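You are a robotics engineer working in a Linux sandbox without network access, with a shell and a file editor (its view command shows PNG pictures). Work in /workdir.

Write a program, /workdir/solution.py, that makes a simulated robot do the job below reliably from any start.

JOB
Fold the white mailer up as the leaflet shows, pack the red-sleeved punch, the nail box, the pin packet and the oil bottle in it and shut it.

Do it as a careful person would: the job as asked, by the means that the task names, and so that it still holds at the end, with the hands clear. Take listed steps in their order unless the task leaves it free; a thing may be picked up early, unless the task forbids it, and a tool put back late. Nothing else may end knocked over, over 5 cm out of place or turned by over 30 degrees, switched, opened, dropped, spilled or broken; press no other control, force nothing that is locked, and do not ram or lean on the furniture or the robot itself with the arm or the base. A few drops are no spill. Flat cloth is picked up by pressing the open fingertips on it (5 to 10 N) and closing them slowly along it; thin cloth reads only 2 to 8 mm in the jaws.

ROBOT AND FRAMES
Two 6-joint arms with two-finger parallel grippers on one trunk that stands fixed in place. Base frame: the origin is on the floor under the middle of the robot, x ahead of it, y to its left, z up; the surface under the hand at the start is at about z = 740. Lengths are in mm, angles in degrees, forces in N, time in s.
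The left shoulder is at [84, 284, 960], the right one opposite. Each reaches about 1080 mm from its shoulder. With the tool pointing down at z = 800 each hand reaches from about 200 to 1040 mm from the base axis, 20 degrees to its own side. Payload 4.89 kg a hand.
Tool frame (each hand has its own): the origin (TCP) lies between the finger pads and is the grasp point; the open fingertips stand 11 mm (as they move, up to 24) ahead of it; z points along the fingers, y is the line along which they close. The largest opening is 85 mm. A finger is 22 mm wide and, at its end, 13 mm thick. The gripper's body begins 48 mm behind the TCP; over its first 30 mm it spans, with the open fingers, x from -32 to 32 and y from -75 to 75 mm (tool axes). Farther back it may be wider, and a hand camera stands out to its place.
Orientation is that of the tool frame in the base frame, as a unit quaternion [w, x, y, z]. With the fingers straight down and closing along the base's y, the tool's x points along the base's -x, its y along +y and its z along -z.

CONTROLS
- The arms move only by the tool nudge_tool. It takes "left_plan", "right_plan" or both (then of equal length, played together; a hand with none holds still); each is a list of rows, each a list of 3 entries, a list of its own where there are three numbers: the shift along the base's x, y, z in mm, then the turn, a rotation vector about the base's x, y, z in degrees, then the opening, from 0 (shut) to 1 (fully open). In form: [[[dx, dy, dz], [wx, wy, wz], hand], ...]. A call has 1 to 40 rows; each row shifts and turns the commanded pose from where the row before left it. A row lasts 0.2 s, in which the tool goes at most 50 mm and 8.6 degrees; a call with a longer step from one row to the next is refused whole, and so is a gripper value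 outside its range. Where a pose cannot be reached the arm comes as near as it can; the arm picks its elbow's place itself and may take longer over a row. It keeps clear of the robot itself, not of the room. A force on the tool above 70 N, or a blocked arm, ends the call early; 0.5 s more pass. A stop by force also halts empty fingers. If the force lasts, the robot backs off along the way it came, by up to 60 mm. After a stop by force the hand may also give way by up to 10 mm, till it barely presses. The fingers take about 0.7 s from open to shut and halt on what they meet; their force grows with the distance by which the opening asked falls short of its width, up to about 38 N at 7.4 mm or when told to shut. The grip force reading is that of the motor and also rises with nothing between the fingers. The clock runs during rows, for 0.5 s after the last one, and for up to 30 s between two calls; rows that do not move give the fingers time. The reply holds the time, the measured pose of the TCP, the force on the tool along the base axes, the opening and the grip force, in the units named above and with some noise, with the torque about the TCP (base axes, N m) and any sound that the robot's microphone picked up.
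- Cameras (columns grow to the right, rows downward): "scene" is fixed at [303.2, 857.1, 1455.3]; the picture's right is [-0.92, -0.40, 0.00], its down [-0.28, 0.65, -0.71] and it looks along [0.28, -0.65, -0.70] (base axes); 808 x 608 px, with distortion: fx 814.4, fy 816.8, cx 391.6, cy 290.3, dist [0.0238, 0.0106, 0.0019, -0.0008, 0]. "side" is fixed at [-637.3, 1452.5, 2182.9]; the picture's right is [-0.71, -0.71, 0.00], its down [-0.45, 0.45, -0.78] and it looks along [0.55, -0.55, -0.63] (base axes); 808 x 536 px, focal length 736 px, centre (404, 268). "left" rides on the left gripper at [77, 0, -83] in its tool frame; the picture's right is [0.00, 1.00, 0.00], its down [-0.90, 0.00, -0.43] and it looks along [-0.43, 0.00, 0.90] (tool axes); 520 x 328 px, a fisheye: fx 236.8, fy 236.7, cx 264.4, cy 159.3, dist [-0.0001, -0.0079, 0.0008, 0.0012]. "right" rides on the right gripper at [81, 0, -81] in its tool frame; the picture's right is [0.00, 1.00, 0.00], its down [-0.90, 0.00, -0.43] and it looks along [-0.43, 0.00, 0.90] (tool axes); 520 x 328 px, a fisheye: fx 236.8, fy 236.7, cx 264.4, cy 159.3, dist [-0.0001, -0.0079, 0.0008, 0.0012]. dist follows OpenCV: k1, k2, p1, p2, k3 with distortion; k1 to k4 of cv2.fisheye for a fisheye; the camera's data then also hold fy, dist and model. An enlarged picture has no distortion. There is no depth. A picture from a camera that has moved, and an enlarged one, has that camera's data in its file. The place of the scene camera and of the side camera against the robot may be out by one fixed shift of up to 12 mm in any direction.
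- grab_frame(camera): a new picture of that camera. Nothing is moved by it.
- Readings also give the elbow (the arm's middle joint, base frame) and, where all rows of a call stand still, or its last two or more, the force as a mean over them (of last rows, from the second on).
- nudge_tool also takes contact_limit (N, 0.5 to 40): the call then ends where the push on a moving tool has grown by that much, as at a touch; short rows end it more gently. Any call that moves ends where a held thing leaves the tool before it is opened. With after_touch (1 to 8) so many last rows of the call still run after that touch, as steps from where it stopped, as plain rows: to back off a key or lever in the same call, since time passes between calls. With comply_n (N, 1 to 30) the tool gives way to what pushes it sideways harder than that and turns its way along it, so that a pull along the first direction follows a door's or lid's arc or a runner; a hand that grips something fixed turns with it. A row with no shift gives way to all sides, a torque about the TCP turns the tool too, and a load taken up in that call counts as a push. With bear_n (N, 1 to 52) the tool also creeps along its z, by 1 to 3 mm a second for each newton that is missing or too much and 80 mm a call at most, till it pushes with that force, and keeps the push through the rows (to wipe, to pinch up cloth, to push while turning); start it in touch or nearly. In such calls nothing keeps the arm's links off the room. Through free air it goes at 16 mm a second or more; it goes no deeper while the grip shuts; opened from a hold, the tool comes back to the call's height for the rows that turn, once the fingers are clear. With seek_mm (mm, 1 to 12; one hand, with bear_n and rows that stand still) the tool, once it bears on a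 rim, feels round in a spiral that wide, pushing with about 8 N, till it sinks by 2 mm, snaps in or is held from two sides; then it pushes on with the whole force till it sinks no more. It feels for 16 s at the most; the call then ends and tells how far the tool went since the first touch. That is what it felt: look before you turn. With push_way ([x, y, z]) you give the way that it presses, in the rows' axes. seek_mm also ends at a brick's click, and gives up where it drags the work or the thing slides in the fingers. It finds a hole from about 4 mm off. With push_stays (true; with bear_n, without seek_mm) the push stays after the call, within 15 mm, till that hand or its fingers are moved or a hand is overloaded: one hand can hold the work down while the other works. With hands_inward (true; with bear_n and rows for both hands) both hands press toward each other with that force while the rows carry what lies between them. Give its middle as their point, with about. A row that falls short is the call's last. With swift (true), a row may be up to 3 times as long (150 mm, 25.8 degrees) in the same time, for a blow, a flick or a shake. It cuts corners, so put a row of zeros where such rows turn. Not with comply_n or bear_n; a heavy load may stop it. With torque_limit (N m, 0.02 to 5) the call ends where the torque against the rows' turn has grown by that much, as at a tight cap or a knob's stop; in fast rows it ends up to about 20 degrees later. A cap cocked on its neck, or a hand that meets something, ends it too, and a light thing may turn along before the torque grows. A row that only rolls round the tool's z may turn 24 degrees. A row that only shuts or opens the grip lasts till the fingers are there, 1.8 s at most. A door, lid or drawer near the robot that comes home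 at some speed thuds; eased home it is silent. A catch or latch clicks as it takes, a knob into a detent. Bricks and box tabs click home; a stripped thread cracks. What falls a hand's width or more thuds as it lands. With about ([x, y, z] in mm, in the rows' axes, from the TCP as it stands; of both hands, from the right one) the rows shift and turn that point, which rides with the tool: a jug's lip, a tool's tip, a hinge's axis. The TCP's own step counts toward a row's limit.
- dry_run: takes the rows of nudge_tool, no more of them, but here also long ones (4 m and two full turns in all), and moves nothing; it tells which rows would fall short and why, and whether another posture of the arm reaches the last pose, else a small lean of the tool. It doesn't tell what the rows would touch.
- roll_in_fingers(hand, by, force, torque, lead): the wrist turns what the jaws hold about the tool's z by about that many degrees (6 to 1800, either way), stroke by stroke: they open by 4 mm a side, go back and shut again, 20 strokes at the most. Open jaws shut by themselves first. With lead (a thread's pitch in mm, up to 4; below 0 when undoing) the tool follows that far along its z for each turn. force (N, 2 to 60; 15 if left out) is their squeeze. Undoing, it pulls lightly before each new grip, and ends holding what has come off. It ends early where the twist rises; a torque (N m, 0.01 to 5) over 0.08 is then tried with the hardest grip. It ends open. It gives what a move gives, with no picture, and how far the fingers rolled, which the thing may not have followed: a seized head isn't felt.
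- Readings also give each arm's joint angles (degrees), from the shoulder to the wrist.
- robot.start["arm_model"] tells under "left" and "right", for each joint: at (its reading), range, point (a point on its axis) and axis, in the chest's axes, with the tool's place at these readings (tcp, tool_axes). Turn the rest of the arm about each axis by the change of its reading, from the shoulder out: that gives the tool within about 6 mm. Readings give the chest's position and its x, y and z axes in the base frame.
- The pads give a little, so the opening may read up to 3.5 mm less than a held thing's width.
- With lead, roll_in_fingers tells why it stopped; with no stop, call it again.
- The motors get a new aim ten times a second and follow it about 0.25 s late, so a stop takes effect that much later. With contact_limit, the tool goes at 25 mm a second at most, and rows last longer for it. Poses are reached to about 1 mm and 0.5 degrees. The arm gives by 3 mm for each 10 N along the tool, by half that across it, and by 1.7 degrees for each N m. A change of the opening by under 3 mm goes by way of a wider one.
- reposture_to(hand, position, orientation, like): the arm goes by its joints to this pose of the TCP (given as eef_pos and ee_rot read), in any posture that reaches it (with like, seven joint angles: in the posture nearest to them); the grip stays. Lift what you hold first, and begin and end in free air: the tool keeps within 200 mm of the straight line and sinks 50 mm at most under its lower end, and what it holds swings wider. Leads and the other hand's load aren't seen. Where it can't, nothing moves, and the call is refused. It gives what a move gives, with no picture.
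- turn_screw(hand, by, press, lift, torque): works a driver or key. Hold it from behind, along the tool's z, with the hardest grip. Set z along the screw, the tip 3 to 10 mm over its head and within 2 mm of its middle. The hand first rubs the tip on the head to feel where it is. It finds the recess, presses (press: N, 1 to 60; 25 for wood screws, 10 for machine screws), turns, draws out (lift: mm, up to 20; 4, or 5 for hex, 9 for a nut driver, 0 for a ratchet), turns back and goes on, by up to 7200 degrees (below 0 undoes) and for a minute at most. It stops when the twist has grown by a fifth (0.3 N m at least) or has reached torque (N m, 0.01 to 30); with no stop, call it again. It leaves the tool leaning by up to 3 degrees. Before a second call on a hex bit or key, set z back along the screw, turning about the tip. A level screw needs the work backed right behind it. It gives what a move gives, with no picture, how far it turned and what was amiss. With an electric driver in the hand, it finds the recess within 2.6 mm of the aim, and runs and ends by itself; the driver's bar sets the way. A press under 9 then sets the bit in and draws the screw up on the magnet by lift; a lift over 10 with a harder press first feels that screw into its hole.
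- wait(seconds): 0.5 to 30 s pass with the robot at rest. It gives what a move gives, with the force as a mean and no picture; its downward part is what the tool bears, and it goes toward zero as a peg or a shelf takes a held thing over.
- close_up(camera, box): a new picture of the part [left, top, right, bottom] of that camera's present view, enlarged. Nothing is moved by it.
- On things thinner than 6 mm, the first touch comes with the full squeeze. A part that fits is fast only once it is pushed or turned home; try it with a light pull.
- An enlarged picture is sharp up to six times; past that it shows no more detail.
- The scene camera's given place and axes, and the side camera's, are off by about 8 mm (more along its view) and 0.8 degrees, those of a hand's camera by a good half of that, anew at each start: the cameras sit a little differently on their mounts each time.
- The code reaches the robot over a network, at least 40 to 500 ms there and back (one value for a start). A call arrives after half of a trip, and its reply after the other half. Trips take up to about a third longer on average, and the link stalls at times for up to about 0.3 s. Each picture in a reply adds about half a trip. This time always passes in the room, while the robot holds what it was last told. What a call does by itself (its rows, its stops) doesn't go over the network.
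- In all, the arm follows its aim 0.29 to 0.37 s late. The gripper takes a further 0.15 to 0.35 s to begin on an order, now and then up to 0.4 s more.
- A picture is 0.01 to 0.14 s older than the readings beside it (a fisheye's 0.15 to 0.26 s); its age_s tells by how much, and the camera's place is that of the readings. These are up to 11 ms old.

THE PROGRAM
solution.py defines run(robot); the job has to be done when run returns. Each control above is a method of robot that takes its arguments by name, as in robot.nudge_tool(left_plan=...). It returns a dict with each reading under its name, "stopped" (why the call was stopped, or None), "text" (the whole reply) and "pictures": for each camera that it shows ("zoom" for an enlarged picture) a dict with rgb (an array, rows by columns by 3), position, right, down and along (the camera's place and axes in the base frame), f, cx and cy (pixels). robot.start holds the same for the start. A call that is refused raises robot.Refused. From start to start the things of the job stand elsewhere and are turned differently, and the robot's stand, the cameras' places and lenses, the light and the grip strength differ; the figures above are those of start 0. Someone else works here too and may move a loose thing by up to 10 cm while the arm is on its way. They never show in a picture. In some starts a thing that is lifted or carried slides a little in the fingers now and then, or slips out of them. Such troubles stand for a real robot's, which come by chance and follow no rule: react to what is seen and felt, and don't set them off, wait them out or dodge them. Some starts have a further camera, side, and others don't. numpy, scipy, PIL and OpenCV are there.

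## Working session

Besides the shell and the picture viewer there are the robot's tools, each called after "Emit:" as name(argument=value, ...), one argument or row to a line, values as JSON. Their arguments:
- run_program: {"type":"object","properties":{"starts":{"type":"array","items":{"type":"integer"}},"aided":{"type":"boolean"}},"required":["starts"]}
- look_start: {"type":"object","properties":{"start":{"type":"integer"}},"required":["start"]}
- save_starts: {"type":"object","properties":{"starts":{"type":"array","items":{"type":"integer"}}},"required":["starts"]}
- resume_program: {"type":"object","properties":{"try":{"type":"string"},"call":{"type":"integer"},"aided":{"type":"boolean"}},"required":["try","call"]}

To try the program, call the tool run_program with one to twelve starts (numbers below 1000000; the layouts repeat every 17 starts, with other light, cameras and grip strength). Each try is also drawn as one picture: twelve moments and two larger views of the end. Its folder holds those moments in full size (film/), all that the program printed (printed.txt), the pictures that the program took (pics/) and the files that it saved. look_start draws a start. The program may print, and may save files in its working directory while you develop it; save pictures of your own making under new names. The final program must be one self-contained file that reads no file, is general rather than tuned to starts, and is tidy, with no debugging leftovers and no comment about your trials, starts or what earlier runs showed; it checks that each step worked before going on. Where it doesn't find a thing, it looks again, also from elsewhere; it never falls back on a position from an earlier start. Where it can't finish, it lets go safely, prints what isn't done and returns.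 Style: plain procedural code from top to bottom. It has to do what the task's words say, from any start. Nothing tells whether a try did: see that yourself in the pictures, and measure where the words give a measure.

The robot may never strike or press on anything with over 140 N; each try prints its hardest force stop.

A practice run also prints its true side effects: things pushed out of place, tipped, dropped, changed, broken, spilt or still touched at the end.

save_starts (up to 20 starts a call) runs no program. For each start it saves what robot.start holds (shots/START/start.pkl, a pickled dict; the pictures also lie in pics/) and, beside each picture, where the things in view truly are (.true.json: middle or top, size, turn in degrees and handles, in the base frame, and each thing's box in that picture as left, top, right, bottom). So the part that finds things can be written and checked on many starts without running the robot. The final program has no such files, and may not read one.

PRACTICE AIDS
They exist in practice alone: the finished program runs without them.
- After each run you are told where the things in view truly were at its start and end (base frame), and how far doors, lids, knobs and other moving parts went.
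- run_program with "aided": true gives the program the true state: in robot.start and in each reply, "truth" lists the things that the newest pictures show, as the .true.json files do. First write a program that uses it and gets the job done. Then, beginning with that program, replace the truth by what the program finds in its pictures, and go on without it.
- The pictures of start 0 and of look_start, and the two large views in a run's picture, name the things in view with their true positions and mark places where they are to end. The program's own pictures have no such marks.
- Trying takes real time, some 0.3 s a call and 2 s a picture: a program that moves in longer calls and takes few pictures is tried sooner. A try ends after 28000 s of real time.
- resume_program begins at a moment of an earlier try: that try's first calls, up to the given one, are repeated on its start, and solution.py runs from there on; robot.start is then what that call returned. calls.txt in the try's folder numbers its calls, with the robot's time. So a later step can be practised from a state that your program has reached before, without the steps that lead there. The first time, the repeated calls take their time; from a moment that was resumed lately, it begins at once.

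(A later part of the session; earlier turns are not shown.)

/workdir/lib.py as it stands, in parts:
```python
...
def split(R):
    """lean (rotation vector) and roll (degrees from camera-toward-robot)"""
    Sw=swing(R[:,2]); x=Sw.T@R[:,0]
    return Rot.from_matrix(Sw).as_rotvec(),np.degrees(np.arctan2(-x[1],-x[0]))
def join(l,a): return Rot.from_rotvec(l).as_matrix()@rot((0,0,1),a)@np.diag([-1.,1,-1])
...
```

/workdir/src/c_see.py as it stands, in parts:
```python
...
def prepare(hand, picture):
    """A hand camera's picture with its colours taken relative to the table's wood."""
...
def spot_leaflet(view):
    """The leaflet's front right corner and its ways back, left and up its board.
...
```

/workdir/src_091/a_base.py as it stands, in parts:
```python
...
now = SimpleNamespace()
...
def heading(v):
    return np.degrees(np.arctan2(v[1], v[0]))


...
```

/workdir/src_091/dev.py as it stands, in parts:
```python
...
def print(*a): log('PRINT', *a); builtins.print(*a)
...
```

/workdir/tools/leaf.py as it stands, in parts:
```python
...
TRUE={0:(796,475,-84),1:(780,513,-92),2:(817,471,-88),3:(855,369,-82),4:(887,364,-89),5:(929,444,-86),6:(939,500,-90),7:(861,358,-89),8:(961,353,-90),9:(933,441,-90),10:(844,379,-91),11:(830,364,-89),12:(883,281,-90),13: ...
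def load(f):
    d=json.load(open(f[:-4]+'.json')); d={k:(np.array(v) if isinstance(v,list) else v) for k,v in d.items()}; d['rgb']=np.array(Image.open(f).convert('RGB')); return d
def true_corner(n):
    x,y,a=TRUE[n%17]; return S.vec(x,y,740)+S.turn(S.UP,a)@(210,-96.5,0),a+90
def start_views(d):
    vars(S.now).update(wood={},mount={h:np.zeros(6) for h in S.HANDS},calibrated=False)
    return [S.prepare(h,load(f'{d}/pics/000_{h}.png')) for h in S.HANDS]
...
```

```bash
cd /workdir && cat src/e_fold.py
```

```text
# ---------------------------------------------------------------- folding the tray
# Card springs back, so each crease is bent well past its place and held there for a while.

def named(part):
    return ('right ' if now.side > 0 else 'left ') + part


def angle_of(name):
    return now.box.folds.get(name, 0)


def on_wall(angle, radius, face=-CARD / 2):
    """How far out from its crease and how high a point on a wall's outer face is."""
    return radius * cos(angle) - face * sin(angle), CARD / 2 + radius * sin(angle) + face * cos(angle)


def at_slots(height, opening=26, rows=1, u=101, front_up=0):
    """The fingertips' lower corners over the two slots of one side, at this height."""
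    axes = turn((1, 0, 0), -front_up) @ leaning(45, (-1, 0, 0), (1, 0, 0))
    return at((u, 0, height), axes, opening, x=-11, rows=rows)


def pinch_slots(hand):
    """Let the fingertips' corners drop into the two slots of one side and grip the card between them."""
    move({hand: over(hand, at_slots(24, 48, u=103), 160)})
    press_at(hand, at_slots(7, 48, u=103), 5)
    bear(hand, 5, [shifted(hand, -6 * now.side * now.axes[:, 0], 4), shifted(hand, 0, 4), stay(8, 26), stay(4)])
    check_hold(hand, 33, 41, 'the slots')


def under_front(angle):
    axes, (out, z) = leaning(35, (0, -1, 0)), on_wall(angle, 60)
    overlap = axes[:, 2] if angle < 55 else vec(0, cos(angle), -sin(angle))
    return at(vec(85, -59 - out, z) + 10 * overlap, axes, x=-11)


def under_lid(angle, away=0):
    point = vec(72, 59 + 195 * cos(angle) + 8 * sin(angle), 195 * sin(angle) - 14 * cos(angle))
    return at(point + (away, 0, 0), leaning(48, flat(22), UP), x=11)


def start_walls():
    """Lift the blank, put the other hand's fingers under a wall, lay the blank down and raise that wall."""
    holder, folder = work_on(1)
    axes = leaning(35, (0, -1, 0))
    pinch_slots(holder)
    if angle_of('front') < 15:
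        move({holder: [at_slots(45, rows=4)]})
        move({folder: over(folder, at((85, -150, 25), axes, x=-11), 160) + [under_front(24)]})
        move({holder: [at_slots(28, rows=3, front_up=3), at_slots(11, rows=4, front_up=5.5),
                       at_slots(3, rows=4, front_up=1), stay(1)]})
        bear(holder, 15)
        move({folder: [under_front(a) for a in range(28, 73, 4)] + [stay(2)]
              + [under_front(a) for a in range(64, 23, -8)]
              + [at((85, -135, 35), axes, x=-11), at((100, -130, 110), leaning(15, (0, -1, 0)), x=-11)]})
        now.box.folds['front'] = 31
    if angle_of('back') < 15:
        move({holder: [at_slots(55, rows=5)]})
        move({folder: [at((230, -100, 130), UPRIGHT, x=-11), at((200, 235, 130), leaning(48, flat(22), UP), x=11),
                       under_lid(10, 60), under_lid(10)]})
        move({holder: [at_slots(14, rows=6, front_up=-3), at_slots(3, rows=3), stay(1)]})
        bear(holder, 15)
        move({folder: [under_lid(a) for a in range(14, 83, 4)] + [stay(3)] + [under_lid(a) for a in range(70, 25, -6)]
              + [under_lid(25, 70), under_lid(25, 110), at((260, 130, 170), leaning(20, flat(22), UP))]})
        now.box.folds['back'] = 31
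    let_go(holder, 48, 60)


def stand_back_wall(folder):
    """Raise the back wall by the lid, then bend it on by pressing on the wall itself."""
    def on_lid(angle, radius, lean=0):
        out, z = on_wall(angle, radius)
        return at((70, 59 + out, z), leaning(lean, flat(22), (-1, 0, 0)), y=-8)

    def on_back(angle, radius, u=-30):
        out, z = on_wall(angle, radius)
        return at((u, 59 + out, z), leaning(25, (0, 1, 0), (-1, 0, 0)), y=8)

    low = min(25, angle_of('back') - 5)
    move({folder: over(folder, under_lid(low, 110), 200) + [under_lid(low, 70), under_lid(low)]
          + [under_lid(a) for a in range(25, 91, 5)]
          + [on_lid(a, 195, 1.2 * max(0, 130 - a)) for a in range(95, 136, 5)]})
    move({folder: [on_back(133, 190, 60), on_back(131, 60), on_back(140, 50), on_back(147, 50), stay(30),
                   on_back(131, 60), on_back(125, 190, 60)] + [on_lid(a, 200) for a in range(120, 89, -10)]
          + [on_lid(70, 220), on_lid(80, 290), at((70, 90, 315), pointing((-1, 0, 0)))]}, step=25)
    now.box.folds['back'] = 85


def stand_front_wall(folder):
    """Bend the front wall over the floor with the side of the shut fingers."""
    def on_front(angle):
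        out, z = on_wall(angle, 60 if angle < 90 else 48)
        return at((-70, -59 - out, z - 12 * (angle < 90)), UPRIGHT, x=-11)

    move({folder: [at((0, -140, 300), UPRIGHT, x=-11), at((-70, -140, 20), UPRIGHT, x=-11)]
          + [on_front(a) for a in range(25, 151, 5)] + [stay(34)] + [on_front(a) for a in range(143, 59, -10)]
          + [at((0, -100, 150), UPRIGHT, x=-11)]})
    now.box.folds['front'] = 84


def stand_walls():
    """Hold the blank down by its left panel and bend the back and the front wall until they stay up."""
    holder, folder = work_on(1)
    axes = leaning(12, (-1, 0, 0))
    move({holder: over(holder, at((-205, 0, 24), axes, FULL, x=11), 190)})
    press_at(holder, at((-205, 0, 7), axes, FULL, x=11), 30)
    if angle_of('back') < 70:
        stand_back_wall(folder)
    if angle_of('front') < 70:
        stand_front_wall(folder)
    let_go(holder, FULL)


def at_front_wall(z, opening=0, out=0, rows=1):
    """The fingers astride the front wall, which leans out by this angle."""
    lean = turn((1, 0, 0), out)
    return at(vec(-50, -59, 0) + lean @ (0, 0, z), lean @ leaning(8, (-1, 0, 0)), opening, x=11, rows=rows)


def hold_front_wall(hand, out):
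    """Grip the front wall, leaning out by this angle, and press the tray on the table."""
    move({hand: over(hand, at_front_wall(80, 40, 4), 160)})
    feel_along(hand, [at_front_wall(45, 40, 4)])
    move({hand: [at_front_wall(30, 40, 4), at_front_wall(10, 14, out, 4), at_front_wall(7, 0, out, 4), stay(1)]})
    bear(hand, 20)
    check_hold(hand, 1.5, 6, 'the front wall')


def fold_ears(side):
    """Sweep the two ears of one side round with the shut fingers."""
    def behind_front_ear(angle, z=24):
        radius, corner = 45 if angle <= 90 else 38, 11 * np.clip((90 - angle) / 10, -1, 1) + 8 * (80 < angle < 100)
        return at(vec(117.8, -59 - corner, z) + radius * flat(angle) + 1.5 * flat(angle - 90), UPRIGHT)

    def behind_back_ear(angle):
        radius, corner = 46 if angle <= 90 else 38, 11 * np.clip((90 - angle) / 10, -1, 1) + 8 * (80 < angle < 100)
        facing = min(angle + 15, 90)
        point = vec(104.8, 61.5, 24) + radius * flat(-angle) + 1.5 * flat(90 - angle)
        return at(point + 13 * flat(90 - facing) - corner * flat(-facing), leaning(30 - facing / 9, flat(-facing)))

    holder, folder = work_on(side)
    hold_front_wall(holder, 0)
    move({folder: over(folder, behind_front_ear(-20, 90), 160) + [behind_front_ear(a) for a in range(-20, 141, 10)]
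          + [behind_front_ear(148), stay(25)] + [behind_front_ear(a) for a in range(140, 59, -20)]
          + [behind_front_ear(50, 110)]})
    now.box.folds[named('front ear')] = 72
    outward = leaning(30, (1, 0, 0))
    move({folder: [at((215, 0, 110), leaning(20, (1, 0, 0))), at((215, 95, 60), outward), at((155, 95, 24), outward)]
          + [behind_back_ear(a) for a in range(0, 151, 10)] + [stay(25)]
          + [behind_back_ear(a) for a in range(140, 59, -20)]
          + [at((175, 15, 40), leaning(20, (0, -1, 0))), at((200, 0, 130), UPRIGHT)]})
    now.box.folds[named('back ear')] = 72
    let_go(holder, 30)


def raise_side(side):
    """Tip the tray up, put the fingers under the side panel, set the tray down and bend the outer wall up.

    The front wall is held leaning out: that lifts its ear, which would else jam against the rising wall.
    """
    def under(u, z, lean=55, rows=1):
        return at((u, -15, z), leaning(lean, (1, 0, 0), (-1, 0, 1)), x=11, rows=rows)

    def on_arc(angle):
        out, z = on_wall(angle, np.interp(angle, (48, 68), (105, 78)))
        return under(108.3 + out, z, np.interp(angle, (60, 90), (55, 40)))

    holder, folder = work_on(side)
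    hold_front_wall(holder, 10)
    place, axes, _ = now.aim[holder]
    place = place + 5 * UP
    move({holder: [(place + 24 * UP, turn(now.axes[:, 1], -7 * side) @ axes, None, 5)],
          folder: over(folder, under(255, 50), 130) + [under(255, 22, rows=3)]})
    move({folder: [under(210, 22, rows=2)]})
    move({holder: [(place, axes, None, 6), stay(1)]})
    bear(holder, 20)
    move({folder: [on_arc(a) for a in range(15, 91, 3)]
          + [stay(8), under(160, 75, 40), under(240, 85, 30), at((245, -15, 110), pointing((-1, -1, 0)))]})
    move({holder: [at_front_wall(7, 0, -1, 5), stay(1)]})
    now.box.folds.update({named('outer'): 40, named('front ear'): 86, named('back ear'): 80})
    let_go(holder, 34)


def hold_left_wall(hand):
    """Grip the finished double wall on the left and press the tray on the table."""
    def at_wall(v, z, opening=0, rows=1):
        return at((-105, v, z), leaning(10, (0, -1, 0)), opening, rows=rows)

    move({hand: over(hand, at_wall(-15, 85, 34), 160)})
    feel_along(hand, [at_wall(-8, 50, 34)])
    move({hand: [at_wall(0, 20, 34, 2), at_wall(0, 20, rows=4), stay(2)]})
    check_hold(hand, 7, 13, 'the left wall')
    bear(hand, 20)


def hold_back_ear(hand):
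    """Grip the far side's back ear and tip it down until the back wall is almost upright.

    If that wall leans out, its ear props up the double wall's top; if it leans in, its own edge does.
    """
    def at_ear(u, v, z, opening=0, tipped=0, rows=1):
        tip = turn((1, 0, 0), tipped)
        return at(vec(u, 59, 0) + tip @ (0, v - 59, z), tip @ leaning(5, (0, -1, 0)), opening, rows=rows)

    move({hand: over(hand, at_ear(-111, 15, 90, 32), 160)})
    feel_along(hand, [at_ear(-111, 30, 34, 32)])
    move({hand: [at_ear(-105.5, 30, 32, rows=6), stay(3)]})
    check_hold(hand, 1.5, 6, 'the back ear')
    move({hand: [at_ear(-105.5, 30, 32, 0, 86 - angle_of('back'), 5)]})
    bear(hand, 8)


def roll_side(side):
    """Roll the inner wall over the ears, squeeze it against the outer wall and press its tabs home.

    The hand leans far out, so that a fingertip and not the finger's side meets the panel. That finger
    bends the wall's top just above its crease while the other one keeps the outer wall up.
    """
    def pushing(u, z, opening, lean, rows=1):
        return at((u, 0, z), leaning(lean, (1, 0, 0), (0, -1, 0)), opening, y=-opening / 2, rows=rows)

    def astride(inner, outer, z, rows=1):
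        return at(((inner + outer) / 2, 0, z), UPRIGHT, outer - inner, rows=rows)

    def swung(angle):
        return astride(100 - 47 * sin(angle), 113, 62 - 47 * cos(angle))

    holder, folder = work_on(side)
    (hold_left_wall if side > 0 else hold_back_ear)(holder)
    move({folder: over(folder, pushing(270, 50, 38, 35), 200)
          + [pushing(258, 25, 38, 40, 2), pushing(208, 41, 38, 50, 4), pushing(183, 50, 38, 50, 3)]})
    move({folder: [pushing(122, 48, 38, 50, 12), pushing(113, 50, 38, 25, 6), astride(103, 141, 67, 5), stay(1)]})
    bear(folder, 25)
    if measured(folder)[0][2] < astride(103, 141, 54)[0][2]:
        raise Trouble('the finger slipped off the inner wall')
    move({folder: [astride(101, 139, 65, 2), pushing(148, 42, 55, 25, 4), pushing(111, 46, 55, 25, 6),
                   astride(57, 113, 42, 6)]})
    move({folder: [swung(a) for a in range(65, 24, -5)] + [astride(82, 112, 17), stay(2)]})
    now.clicks = 0
    now.box.folds.update({named(part): 89 for part in ('outer', 'top', 'inner', 'front ear', 'back ear')}, back=87)
    move({folder: [astride(90, 110, 20.5, 4), astride(96, 110, 22.5, 4), astride(100, 110, 24, 4),
                   astride(105, 105, 24, 5), stay(2)]})
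    check_width(folder, 7, 13, 'the double wall')
    move({folder: [astride(105, 105, 16, 3), stay(1)]})
    above, on = (at((103, 0, z), leaning(10, (0, -1, 0)), rows=3) for z in (85, 71))
    move({folder: [astride(98, 112, 20, 5), astride(90, 120, 85, 2), above, on, stay(1)]})
    bear(folder, 10)
    for newtons in (20, 30, 38):
        both_clicked = now.clicks >= 2
        bear(folder, newtons)
        if both_clicked:
            break
    move({folder: [above]})
    let_go(holder, 14)


def carry_tray(place):
    """Take the tray by its front wall to another place, just clear of the table."""
    holder, other = work_on(1)
    park(other)
    hold_front_wall(holder, 5)
    move({holder: [at_front_wall(19, 0, 8, 3)]})
    set_frame(place, -90)
    move({holder: [at_front_wall(19, 0, 8, 3), at_front_wall(7, 0, 5, 3), stay(1)]}, step=15, swing=3)
    let_go(holder, 34)
```

```bash
cd /workdir && cat src/d_look.py src/f_pack.py
```

```text
# ---------------------------------------------------------------- looking
# A station is the place of the TCP and the roll of the upright tool.

STATIONS = ({'left': (500, 200, 1120, 0), 'right': (500, -200, 1120, 0)},
            {'left': (450, 480, 1100, 0), 'right': (680, -150, 1100, 0)},
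            {'left': (640, 300, 1130, 0), 'right': (470, -420, 1100, 0)})


def go_to(stations):
    move({hand: over(hand, (within_reach(hand, vec(*place), rolled(roll)), rolled(roll), FULL, 1), 300) + [stay(3)]
          for hand, (*place, roll) in stations.items()})


def snap(hand):
    return prepare(hand, now.robot.grab_frame(camera=hand)['pictures'][hand])


def look(stations):
    """Take these hands to their stations and return a view from each."""
    attempt(go_to, stations)
    return [snap(hand) for hand in stations]


def beside_mailer(roll=0):
    x, y, _ = now.origin + (45 * now.axes[:, 1] if angle_of('back') < 15 else 0) - (40 * cos(roll), 0, 0)
    return {'left': (x, y + 190, 1045, -roll), 'right': (x, y - 190, 1045, roll)}


def find_blank(views=None):
    """Find the flat blank in these views, or else in new ones."""
    for stations in STATIONS[:1] + STATIONS:
        views = views or look(stations)
        now.box = SimpleNamespace(origin=vec(640, 0, TABLE), axes=np.eye(3), folds={})
        search_mailer(views[1:], now.box, 300, 180, 15)
        search_mailer(views, now.box, 18, 6, 6)
        if fit_mailer(views, now.box, {}, rise=6)[0] > 0.7:
            set_frame(now.box.origin, heading(now.box.axes[:, 0]))
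            return views
        views = None
    raise Trouble('the mailer was not found')


def calibrate(hands=HANDS):
    """Learn how the hand cameras sit on their mounts from the flat blank, seen with the tools rolled three ways."""
    box = now.box
    for least in (0.95, 0.92, 0.88, 0.84, 0.8):
        x, y, _ = now.origin + 45 * now.axes[:, 1]
        views = [view for roll, z in ((-80, 1060), (80, 1060), (0, 1130))
                 for view in look({hand: (x, y + (140 if hand == 'left' else -140), z, roll) for hand in hands})]
        box.origin, box.axes = now.origin, now.axes
        search_mailer(views[-2:], box, 120, 24, 12)
        search_mailer(views[-2:], box, 12, 4, 4)
        for rise, loose in ((0.5, dict.fromkeys(('back', 'lid', 'tuck'), 1)), (4, dict.fromkeys(CREASES, 4))):
            share, _ = fit_mailer(views, box, loose, rise, learn=True)
            now.origin, now.axes = box.origin, box.axes
            if share > least:
                now.calibrated = True
                return views
    raise Trouble('the blank was not seen clearly')


def look_at_mailer(worked=()):
    """Fit the mailer's model to new pictures. The creases just worked on may stand at any angle."""
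    box, views, expected = now.box, [], {name: angle_of(name) for name in worked}
    box.origin, box.axes = now.origin, now.axes
    for roll, reach, swing, step, least in ((0, 12, 4, 4, 0.77), (70, 42, 12, 6, 0.66), (0, 135, 36, 9, 0.6),
                                            (70, 135, 36, 9, 0.55)):
        views = (views if roll else []) + look(beside_mailer(roll))
        search_mailer(views, box, reach, swing, step)
        search_folds(views, box, expected)
        share, unsure = fit_mailer(views, box, {name: 8 if name in worked else 2 for name in CREASES})
        if share > least and unsure < 1.5:
            set_frame(box.origin, heading(box.axes[:, 0]))
            return views
    raise Trouble('the mailer was not seen clearly')


def find_leaflet(views):
    """Find the leaflet in the first of these views, or else in new ones of the left hand. None if it is not seen."""
    leaflet = views and spot_leaflet(views[0])
    for stations in STATIONS:
        leaflet = leaflet or spot_leaflet(*look({'left': stations['left']}))
    return leaflet


def find_thing(name, views):
    """Find a thing in these views, or else in more of them."""
    for stations in STATIONS + STATIONS[:1]:
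        thing = spot_thing(name, views)
        if thing:
            return thing
        views = views + look(stations)
    raise Trouble(f'the {name} was not found')


# ---------------------------------------------------------------- picking and packing

# Where each thing is set down in the tray, as (u, v).
SPOTS = {'punch': (0, -24), 'nail box': (-32, 21), 'pin packet': (26, 26), 'oil bottle': (42, 21)}


def grip_point(name, thing):
    """Where the fingertips go: on the punch at the inner end of its sleeve, on the others at the middle."""
    x, y, _ = thing.centre + 17 * (name == 'punch') * thing.way
    return vec(x, y, TABLE + (13 if name == 'punch' else 8))


def grip_axes(hand, name, lean, field):
    """Of the two ways round to grip a thing, the one that is freer and easier for the arm."""
    thing = now.things[name]
    poses = [tip_at(grip_point(name, thing), leaning(lean, s * thing.way), thing.size[1] + 24) for s in (1, -1)]
    costs = [pose_cost(hand, field, *pose[:3]) + abs(posture(hand, *pose[:2])[1]) / 100 for pose in poses]
    return poses[np.argmin(costs)][1]


def pick(hand, name, lean):
    """Look at a thing from just above it and grip it. Tells whether its way points to the camera's side."""
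    for _ in range(4):
        before = now.things[name]
        axes = grip_axes(hand, name, lean, obstacles(without=name))
        hover = tip_at(grip_point(name, before) + 130 * UP, pointing(axes[:, 0]), FULL)
        move({hand: over(hand, hover, 320) + [stay(3)]})
        thing = now.things[name] = spot_thing(name, [snap(hand)], before.centre) or find_thing(name, [])
        if np.linalg.norm(thing.centre - before.centre) < 20 and abs(thing.way @ before.way) > cos(15):
            break
    else:
        raise Trouble(f'the {name} was not seen clearly')
    forward = np.sign(thing.way @ axes[:, 0])
    point, axes, across = grip_point(name, thing), leaning(lean, forward * thing.way), thing.size[1]
    move({hand: [tip_at(point + (thing.size[2] + 12) * UP, axes, across + 24, 3)]})
    feel_along(hand, [tip_at(point, axes, across + 24)], 8)
    move({hand: [tip_at(point, axes, across - 2, 3), stay(3, 0), stay(1)]})
    check_hold(hand, across - 7, across + 4, f'the {name}')
    return forward


def carry_thing(hand, name, goal):
    """Carry what is held to a pose, at that pose's height and by the freest of a few ways."""
    (start, _, _), (end, axes, _, _), field = now.aim[hand], goal, obstacles(without=name)
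    lift = [shifted(hand, 15 * UP, 2), (vec(*start[:2], end[2]), None, 0, 2)]
    ways = [lift + [(vec(x, y, end[2]), turned, 0, 1), (end, axes, 0, 1)]
            for x in (start[0], end[0], 480, 560) for y in (start[1], end[1]) for turned in (None, axes)]

    def cost(way):
        poses = interpolate(hand, way, 35, 8)
        return path_cost(pose_cost(hand, field, *map(np.array, zip(*poses)))) + len(poses) / 20

    move({hand: min(ways, key=cost)}, step=35)


def set_down(hand, goal, opening, slide=None):
    """Lower what is held until it touches, slide it along if so asked, and open the fingers there."""
    touched = move({hand: [goal[:2] + (0, 1)]}, contact_limit=6)
    if slide is not None:
        move({hand: [shifted(hand, 2 * touched * UP)]})
        move({hand: [shifted(hand, slide)]}, contact_limit=6)
    now.held.clear()
    move({hand: [shifted(hand, UP), stay(4, opening), shifted(hand, 30 * UP, 3)]})


def shift_thing(name, centre, way):
    """Pick a thing up and lay it down elsewhere on the table."""
    pick('left', name, 0)
    thing, field = now.things[name], obstacles(without=name)
    point, across = vec(*centre[:2], TABLE + 8), thing.size[1]
    axes = min((pointing(way), pointing(-way)), key=lambda axes: abs(posture('left', point, axes)[1])
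               + 100 * pose_cost('left', field, *tip_at(point, axes, across + 24)[:3]))
    carry_thing('left', name, tip_at(point + 40 * UP, axes, across))
    move({'left': [tip_at(point + 12 * UP, axes, across)[:2] + (0, 2)]})
    set_down('left', tip_at(point, axes, across), across + 16)
    thing.centre, thing.way = vec(*centre[:2], thing.centre[2]), way


def in_tray(name, forward, z, du=0):
    """The pose that holds a thing at this height over its place in the tray."""
    work_on(1)
    axes = pointing((1, 0, 0)) if name == 'punch' else leaning(18, (0, -1, 0))
    off_middle = -10 * forward * (name in ('punch', 'oil bottle')) * unit(axes[:, 0] * (1, 1, 0))
    return at(vec(*SPOTS[name], z) + (du, 0, 0) + off_middle, axes, now.things[name].size[1])[:2] + (0, 1)


def put_in(hand, name, forward):
    """Lower a thing into the tray. The pin packet is slid along to make room for the bottle."""
    slide = -32 * now.axes[:, 0] if name == 'pin packet' else None
    move({hand: [in_tray(name, forward, 100, 250 if hand == 'right' else -250), in_tray(name, forward, 100)]}, step=35)
    set_down(hand, in_tray(name, forward, 18 if name == 'punch' else 12.5), now.things[name].size[1] + 7, slide)
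    if name == 'punch':
        move({hand: [at((-10 * forward, v, z), leaning(lean, (0, -1, 0), (1, 0, 0)), rows=rows) for v, z, lean, rows in
                     ((-24, 60, 0, 1), (-15, 60, 12, 3), (22, 55, 25, 2), (22, 18, 25, 3), (-4, 17, 12, 8),
                      (-4, 17, 12, 2), (5, 18, 15, 2), (0, 130, 15, 2))]})
    else:
        move({hand: [shifted(hand, 90 * UP, 2)]})
    move({hand: [at((190 if hand == 'right' else -190, -40, 180), now.axes.T @ now.aim[hand][1], 40)]})


def is_in_tray(name, views):
    """Whether the thing's colour, for the white bottle that of its nozzle, shows between the tray's walls."""
    points = grid(np.arange(-98, 99, 2), np.arange(-56, 57, 2), [15]) @ now.axes.T + now.origin
    colour, least = ('green', 5) if name == 'oil bottle' else (THINGS[name][0], 80)
    return max(lookup(getattr(view, colour), project(view, points)).sum() for view in views) >= least


def fetch(name):
    hand = 'right' if name == 'punch' else 'left'
    forward = pick(hand, name, 0 if name == 'punch' else 18)
    carry_thing(hand, name, in_tray(name, forward, 100, 250 if hand == 'right' else -250))
    put_in(hand, name, forward)


def pack(name):
    """Fetch a thing until it is seen in the tray."""
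    for _ in range(5):
        attempt(fetch, name)
        if is_in_tray(name, look_at_mailer()):
            del now.things[name]
            return
    raise Trouble(f'the {name} could not be packed')
```

```bash
cd /workdir && ./mk2 && python3 tools/leaf.py; echo; cat src/b_arms.py
```

```text
1766 solution.py
0/0: 7,-2,1 [34 17]  0/34: -14,-5,-1 [32 18]  0/51: 1,-2,0 [37 20]  0/68: 1,1,0 [37 20]  1/1: -7,-1,-2 [25 12]  1/18: -4,11,-0 [27 10]  1/35: -4,-1,-0 [31 14]  1/52: -10,-4,-0 [31 14]  1/69: -1,-1,-1 [33 16]  1/851: 5,2,0 [33 16]  1/868: -4,-4,-0 [31 14]  2/2: -8,-7,-1 [37 20]  2/19: 4,-7,-0 [27 10]  2/36: 4,-7,-0 [27 10]  2/53: -2,2,-0 [37 20]  2/70: 1,-4,-0 [37 20]  3/3: -6,-2,-1 [35 18]  3/20: 0,7,0 [36 20]  3/37: 3,1,0 [33 18]  3/54: -12,-2,-1 [37 20]  3/71: -3,-5,-1 [36 19]  4/4: 1,-3,-0 [31 17]  4/21: -2,-0,-0 [33 16]  4/38: -5,6,-0 [34 20]  4/55: 1,-3,-1 [37 20]  4/72: 4,21,-2 [21 6]  5/5: -1,2,-2 [27 10]  5/22: 2,-4,-1 [21 8]  5/39: -4,2,-0 [32 17]  5/56: -13,-7,-2 [29 17]  5/73: -10,-4,-0 [36 19]  6/6: -2,6,-1 [20 5]  6/40: -8,-6,-2 [26 13]  6/57: -6,-3,0 [32 18]  6/74: -14,0,-1 [30 18]  7/7: -0,-6,1 [31 14]  7/24: -0,3,1 [31 14]  7/41: -18,-6,-1 [26 12]  7/58: 6,-3,1 [31 17]  7/75: -3,-6,-0 [33 16]  7/857: 6,3,1 [34 17]  7/874: -9,3,-1 [28 15]  8/8: -10,-6,-1 [17 4]  8/25: -6,6,-1 [19 7]  8/42: 2,42,-2 [14 0]  8/59: 6,0,1 [23 9]  8/858: -10,-6,-2 [17 4]  9/9: -6,2,-1 [37 20]  9/26: 4,-4,1 [37 20]  9/60: 4,-1,-1 [27 14]  10/10: 0,8,-1 [19 3]  10/27: -3,35,-1 [16 1]  10/44: -3,5,-1 [25 10]  10/61: -3,8,-1 [25 10]  10/860: -6,14,-1 [20 5]  10/877: 6,2,-1 [26 11]  10/894: -3,14,-1 [24 10]  10/911: -6,41,-1 [17 1]  10/928: -3,-1,1 [16 3]  11/11: 1,-6,-2 [27 10]  11/28: 1,-3,-1 [37 20]  11/62: -2,-6,-2 [27 10]  12/12: -4,-3,0 [37 20]  12/29: 2,-3,0 [30 17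]  12/46: -12,0,0 [28 15]  12/63: -6,-3,-1 [35 18]  13/13: -3,-5,-1 [37 20]  13/30: -6,-5,0 [36 19]  13/64: -3,-5,-1 [27 10]  15/15: -24,15,-6 [13 12]  15/32: -3,3,-1 [32 17]  15/66: -12,3,-2 [32 17]  15/865: 6,-3,1 [32 17]  15/882: -6,-0,-0 [28 13]  16/16: 2,-6,0 [32 15]  16/33: -8,6,-1 [35 19]  16/50: 2,0,0 [37 20]  16/67: -2,-3,0 [31 14]  
# ---------------------------------------------------------------- tool poses
# A waypoint is (place, axes, opening, least number of rows); None keeps what was before.

def pointing(camera_way, z=(0, 0, -1)):
    """Tool axes with the fingers along z and the camera on the given side."""
    z = unit(z)
    x = unit(camera_way - z * (z @ camera_way))
    return np.stack([x, np.cross(z, x), z], 1)


def leaning(angle, toward, camera_way=None):
    """Tool axes that lean from the upright toward one side."""
    toward = unit(toward)
    return pointing(toward if camera_way is None else camera_way, -toward * sin(angle) - UP * cos(angle))


def rolled(angle):
    """Upright tool axes; at zero the camera is on the robot's side."""
    return pointing(-flat(angle))


UPRIGHT = pointing((0, -1, 0))


def finger_reach(opening):
    """How far the fingertips stand ahead of the TCP."""
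    return np.sqrt(57.2 ** 2 - (opening / 2 - 5.7) ** 2) - 32.8


def tip_at(point, axes, opening, rows=1):
    return point - axes[:, 2] * finger_reach(opening), axes, opening, rows


def at(point, axes, opening=0, x=0, y=0, rows=1):
    """The fingertips' point (x, y) at a point of the mailer's frame, mirrored to the side at work."""
    to_base = now.axes * (now.side, 1, 1)
    point = now.origin + to_base @ (point - x * axes[:, 0] - y * axes[:, 1])
    return tip_at(point, pointing(to_base @ axes[:, 0], to_base @ axes[:, 2]), opening, rows)


def stay(rows, opening=None):
    return None, None, opening, rows


def shifted(hand, by, rows=1):
    return now.aim[hand][0] + by, None, None, rows


def within_reach(hand, place, axes):
    """The place, drawn toward the arm's foot as far as the arm needs."""
    places = place + np.outer(np.arange(0, 200, 10), unit((FEET[hand] - place) * (1, 1, 0)))
    strains = posture(hand, places, axes)[0]
    return places[np.argmax(strains < strains.min() + 1)] if np.linalg.norm(place - FEET[hand]) > 600 else place


def over(hand, waypoint, height):
    """The way to a waypoint that keeps this height over the table until it is above it."""
    start, end = (within_reach(hand, vec(*place[:2], max(place[2], TABLE + height)), axes)
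                  for place, axes, *_ in (now.aim[hand], waypoint))
    return [(start, None, None, 1), (end, waypoint[1], waypoint[2], 1), waypoint]


def set_frame(place, yaw):
    now.origin, now.axes = vec(place[0], place[1], TABLE), turn(UP, yaw)


def work_on(side):
    """Choose the right (1) or left (-1) side. Returns the hand that holds and the hand that folds."""
    now.side = side
    return HANDS[::side]


# ---------------------------------------------------------------- arms

def posture(hand, place, axes):
    """How far past its easy range the arm is at these poses, its last joint's angle, and its wrist's parts."""
    side = 1 if hand == 'left' else -1
    z = axes[..., 2]
    wrist = place - 242 * z
    out = wrist - FEET[hand]
    bearing = np.arctan2(out[..., 1], out[..., 0])
    bearing += side * np.arcsin(134 / np.maximum(np.hypot(out[..., 0], out[..., 1]), 134))
    normal = np.stack([-np.sin(bearing), np.cos(bearing), 0 * bearing], -1)
    link = unit(np.cross(z, normal) + 1e-9)
    span = np.linalg.norm(out - 100 * link + 134 * side * normal, axis=-1)
    roll = np.degrees(np.arctan2((np.cross(link, axes[..., 0]) * z).sum(-1), -(link * axes[..., 0]).sum(-1)))
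    strain = np.maximum.reduce([span - 795, 225 - span, 3 * (abs(roll) - 160), 0 * span])
    return strain, roll, np.stack([wrist, wrist - 100 * link, wrist - 100 * link + 134 * side * normal], -2)


def measured(hand):
    w, x, y, z = now.reply[hand + '_ee_rot']
    return vec(*now.reply[hand + '_eef_pos']), Rotation.from_quat([x, y, z, w]).as_matrix()


def force(hand):
    return vec(*now.reply[hand + '_contact_force'])


def width(hand):
    return now.reply[hand + '_width']


def resync(hand, share=1.0):
    """Bring the kept aim in line with the measured pose, less what the arm gives under its load."""
    (place, axes), push, (aim_place, aim_axes, opening) = measured(hand), force(hand), now.aim[hand]
    if np.linalg.norm(push) > 2.5:
        place = place - 0.15 * push - 0.15 * (push @ axes[:, 2]) * axes[:, 2]
    off = Rotation.from_matrix(axes @ aim_axes.T).as_rotvec()
    now.aim[hand] = aim_place + share * (place - aim_place), spin(share * off) @ aim_axes, opening


def lean_and_roll(axes):
    """Tool axes as a lean from the upright (a rotation vector) and a roll."""
    across = np.cross(-UP, axes[:, 2])
    lean = unit(across + 1e-12) * np.arctan2(np.linalg.norm(across), -axes[2, 2])
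    return lean, heading(-spin(-lean) @ axes[:, 0])


def interpolate(hand, way, step, swing):
    """One pose for each row along the waypoints. The tool rolls the way that its last joint allows."""
    (place, axes, opening), poses = now.aim[hand], []
    for waypoint in way:
        goal, goal_axes, goal_opening = (old if new is None else new
                                         for old, new in zip((place, axes, opening), waypoint))
        (lean, roll), (goal_lean, goal_roll) = lean_and_roll(axes), lean_and_roll(goal_axes)
        joint = posture(hand, goal, goal_axes)[1] - posture(hand, place, axes)[1]
        roll_by = joint + wrap(goal_roll - roll - joint)
        count = int(max(waypoint[3], np.ceil(np.linalg.norm(goal - place) / step), np.ceil(abs(roll_by) / swing)))
        while True:
            parts = np.linspace(0, 1, count + 1)
            turns = [spin(lean + (goal_lean - lean) * t) @ rolled(roll + roll_by * t) for t in parts]
            if Rotation.from_matrix([b @ a.T for a, b in zip(turns, turns[1:])]).magnitude().max() <= np.radians(swing):
                break
            count += 1
        poses += [(place + (goal - place) * t, r, opening + (goal_opening - opening) * t)
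                  for t, r in zip(parts[1:], turns[1:])]
        place, axes, opening = goal, goal_axes, goal_opening
    return poses


def rows_for(hand, poses):
    """The rows of nudge_tool that lead through these poses."""
    return [[(b[0] - a[0]).tolist(), Rotation.from_matrix(b[1] @ a[1].T).as_rotvec(degrees=True).tolist(),
             float(np.clip(b[2] / FULL, 0, 1))] for a, b in zip([now.aim[hand]] + poses, poses)]


def move(ways, step=45, swing=8, **options):
    """Take each hand along its waypoints. Tells whether a touch that was asked for ended the move."""
    plans = {hand: interpolate(hand, way, step, swing) for hand, way in ways.items()}
    if now.rehearsal is not None:
        for hand, plan in plans.items():
            now.rehearsal[hand] += plan
            now.aim[hand] = plan[-1]
        return False
    while any(plans.values()):
        count = min(40, max(map(len, plans.values())))
        for hand, plan in plans.items():
            plan += [(plan or [now.aim[hand]])[-1]] * (count - len(plan))
        try:
            now.reply = now.robot.nudge_tool(**{hand + '_plan': rows_for(hand, plan[:count])
                                                for hand, plan in plans.items()}, **options)
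        except now.robot.Refused as refusal:
            raise Trouble(f'a move was refused: {refusal}')
        text, stopped = now.reply['text'], now.reply['stopped'] or ''
        row = re.search(r'row (\d+)', stopped)
        count = int(np.clip(int(row.group(1)), 1, count)) if row else count
        now.clicks += text.count('click')
        for hand, plan in plans.items():
            now.aim[hand] = plan[count - 1]
            if stopped or 'bear_n' in options or 'out of reach' in text:
                resync(hand)
            elif np.linalg.norm(force(hand)) < 2.5:
                resync(hand, 0.3)
            plan[:count] = interpolate(hand, [plan[count - 1] + (1,)], step, swing) if stopped else []
        for hand, least in list(now.held.items()):
            if width(hand) < least:
                del now.held[hand]
                raise Trouble(f'the {hand} hand lost its hold')
        if 'out of reach' in text:
            raise Trouble('a pose was out of reach')
        if 'as was asked' in stopped:
            return True
        if stopped and 'held thing' not in stopped:
            raise Trouble(stopped)
    return False


def feel_along(hand, way, limit=12):
    """Go slowly along a way that should be free."""
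    if move({hand: way}, contact_limit=limit):
        raise Trouble(f'the {hand} hand met something in its way')


def bear(hand, newtons, way=(stay(6),)):
    """Press down with this force, and go on pressing until the hand is moved again."""
    move({hand: way}, bear_n=newtons, push_stays=True, push_way=[0, 0, -1])


def press_at(hand, waypoint, newtons):
    """Come down gently on what lies at the waypoint and press on it."""
    if move({hand: [waypoint]}, contact_limit=5) and now.aim[hand][0][2] > waypoint[0][2] + 10:
        raise Trouble(f'the {hand} hand met something too high up')
    bear(hand, newtons)


def check_width(hand, least, most, what):
    if now.rehearsal is None and not least <= width(hand) <= most:
        raise Trouble(f'the {hand} hand missed {what}')


def check_hold(hand, least, most, what):
    """Make sure that the jaws have shut on a thing this wide, and watch the hold from now on."""
    check_width(hand, least, most, what)
    if now.rehearsal is None:
        now.held[hand] = least


def let_go(hand, opening, lift=110):
    now.held.pop(hand, None)
    move({hand: [shifted(hand, 3 * UP), stay(3, opening), shifted(hand, lift * UP, 3)]})


def park(hand):
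    move({hand: over(hand, (vec(430, 500 if hand == 'left' else -500, 1060), rolled(0), FULL, 1), 320)})


def withdraw():
    """Put down what is held, open a little and draw the hands back along their fingers, a free one first."""
    for hand in sorted(HANDS, key=lambda hand: hand in now.held):
        if now.aim[hand][0][2] > TABLE + 280 and hand not in now.held:
            continue
        try:
            if now.held.pop(hand, None) and force(hand)[2] < 3:
                move({hand: [shifted(hand, (TABLE + 5 - now.aim[hand][0][2]) * UP)]}, contact_limit=5)
            back = -50 * now.aim[hand][1][:, 2]
            move({hand: [shifted(hand, 2 * UP), stay(3, min(FULL, width(hand) + 10)), shifted(hand, back, 5),
                         shifted(hand, back + 60 * UP, 3)]})
        except Trouble as trouble:
            print(f'withdraw: {trouble}')


def attempt(step, *arguments):
    """Do a step and tell whether it ran to its end. If not, the hands are drawn clear."""
    try:
        step(*arguments)
        return True
    except Trouble as trouble:
        print(f'{step.__name__}: {trouble}')
        withdraw()
        return False
```

```bash
cd /workdir && cat > tools/leaf2.py <<'EOF'
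import sys; sys.path.insert(0,'tools')
from leaf import *
for d in sorted(glob.glob('runs/091*start*'))+sorted(glob.glob('runs/092*start*'))+sorted(glob.glob('runs/090*start*')):
    n=int(d.split('start')[-1])
    if n%17 not in TRUE or n%17 not in (4,5,6,8,10,15,1): continue
    start_views(d); out=[]; c,a=true_corner(n)
    for f in sorted(glob.glob(d+'/pics/*_left.png'))[1:9]:
        p=load(f); pos=p['position']
        for k,st in enumerate(S.STATIONS):
            if np.linalg.norm(pos[:2]-np.array(st['left'][:2])+(77,0))<25 and abs(pos[2]-st['left'][2]-83)<15:
                l=S.spot_leaflet(S.prepare('left',p))
                out.append(f'S{k}:'+','.join(f'{x:.0f}' for x in (*(l.corner-c)[:2],S.heading(l.back)-a))+'[%d %d]'%S.now.votes)
    print(n%17,n,*out)
EOF
ls runs | tail -40 | tr '\n' ' '; python3 tools/leaf2.py
```

```text
089_start27 089_start44 089_start61 090_start51 090_start52 090_start53 090_start54 090_start55 090_start56 090_start57 090_start58 090_start59 090_start60 090_start62 090_start63 091_start64 091_start65 091_start66 091_start67 091_start68 091_start69 091_start70 091_start71 091_start72 091_start73 091_start74 091_start75 092_start851 092_start857 092_start858 092_start860 092_start865 092_start868 092_start874 092_start877 092_start882 092_start894 092_start911 092_start928 093_start874 15 66 S0:-15,6,-7[19 9] S0:-12,78,-6[32 19] S0:-15,78,-7[32 19] S1:-24,84,-8[23 9]
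1 69 S0:17,5,-2[20 5] S1:14,8,-2[19 4]
4 72 S0:4,3,-2[27 10] S1:4,9,-1[23 10]
5 73 S0:-4,-7,1[33 20] S1:-7,-7,0[34 17]
6 74 S0:-8,-6,1[22 11] S1:-20,3,-2[35 18]
1 851 S0:8,17,2[25 8] S0:2,62,-1[23 6] S0:2,53,-0[23 6] S1:5,50,0[33 18]
8 858 S0:-4,-12,-1[16 5] S1:-16,0,-2[24 10] S0:-10,-9,-2[21 10]
10 860 S0:0,62,5[36 19] S0:0,59,5[36 19] S1:-9,65,2[24 10] S0:-3,62,4[35 18]
15 865 S0:-3,3,-7[28 15] S0:-3,72,-6[35 20] S0:3,69,-5[35 20] S1:-3,78,-6[23 9]
1 868 S0:-1,5,2[25 8] S0:-10,41,-1[25 8] S0:-7,41,-0[25 8] S1:-13,44,-1[36 19] S0:-7,41,-0[25 8]
10 877 S0:9,47,2[36 19] S0:6,50,2[37 20] S1:0,50,1[24 10] S0:6,47,2[37 20]
15 882 S0:-12,6,-7[23 10] S0:-9,84,-6[31 16] S0:-12,87,-6[29 14] S1:-15,87,-8[24 9]
10 894 S0:3,62,2[29 12] S0:6,59,3[32 15] S1:-3,62,1[25 10] S0:6,56,3[33 16]
10 911
10 928 S0:-6,23,-1[25 10] S0:-9,65,4[33 16] S0:-3,68,5[35 18] S1:-12,71,3[25 10] S0:-6,68,4[37 20]
1 52 S0:5,17,-4[25 8] S1:2,8,-4[18 3]
4 55 S0:1,-3,-1[35 20] S1:-5,-3,-2[23 10]
5 56 S0:-16,-7,-2[32 19] S1:-10,-4,0[28 13]
6 57 S0:0,-9,2[26 14] S1:-8,0,-1[28 12]
8 59 S0:6,-3,-1[17 5] S1:2,9,-1[22 10] S0:12,-6,2[22 10]
```

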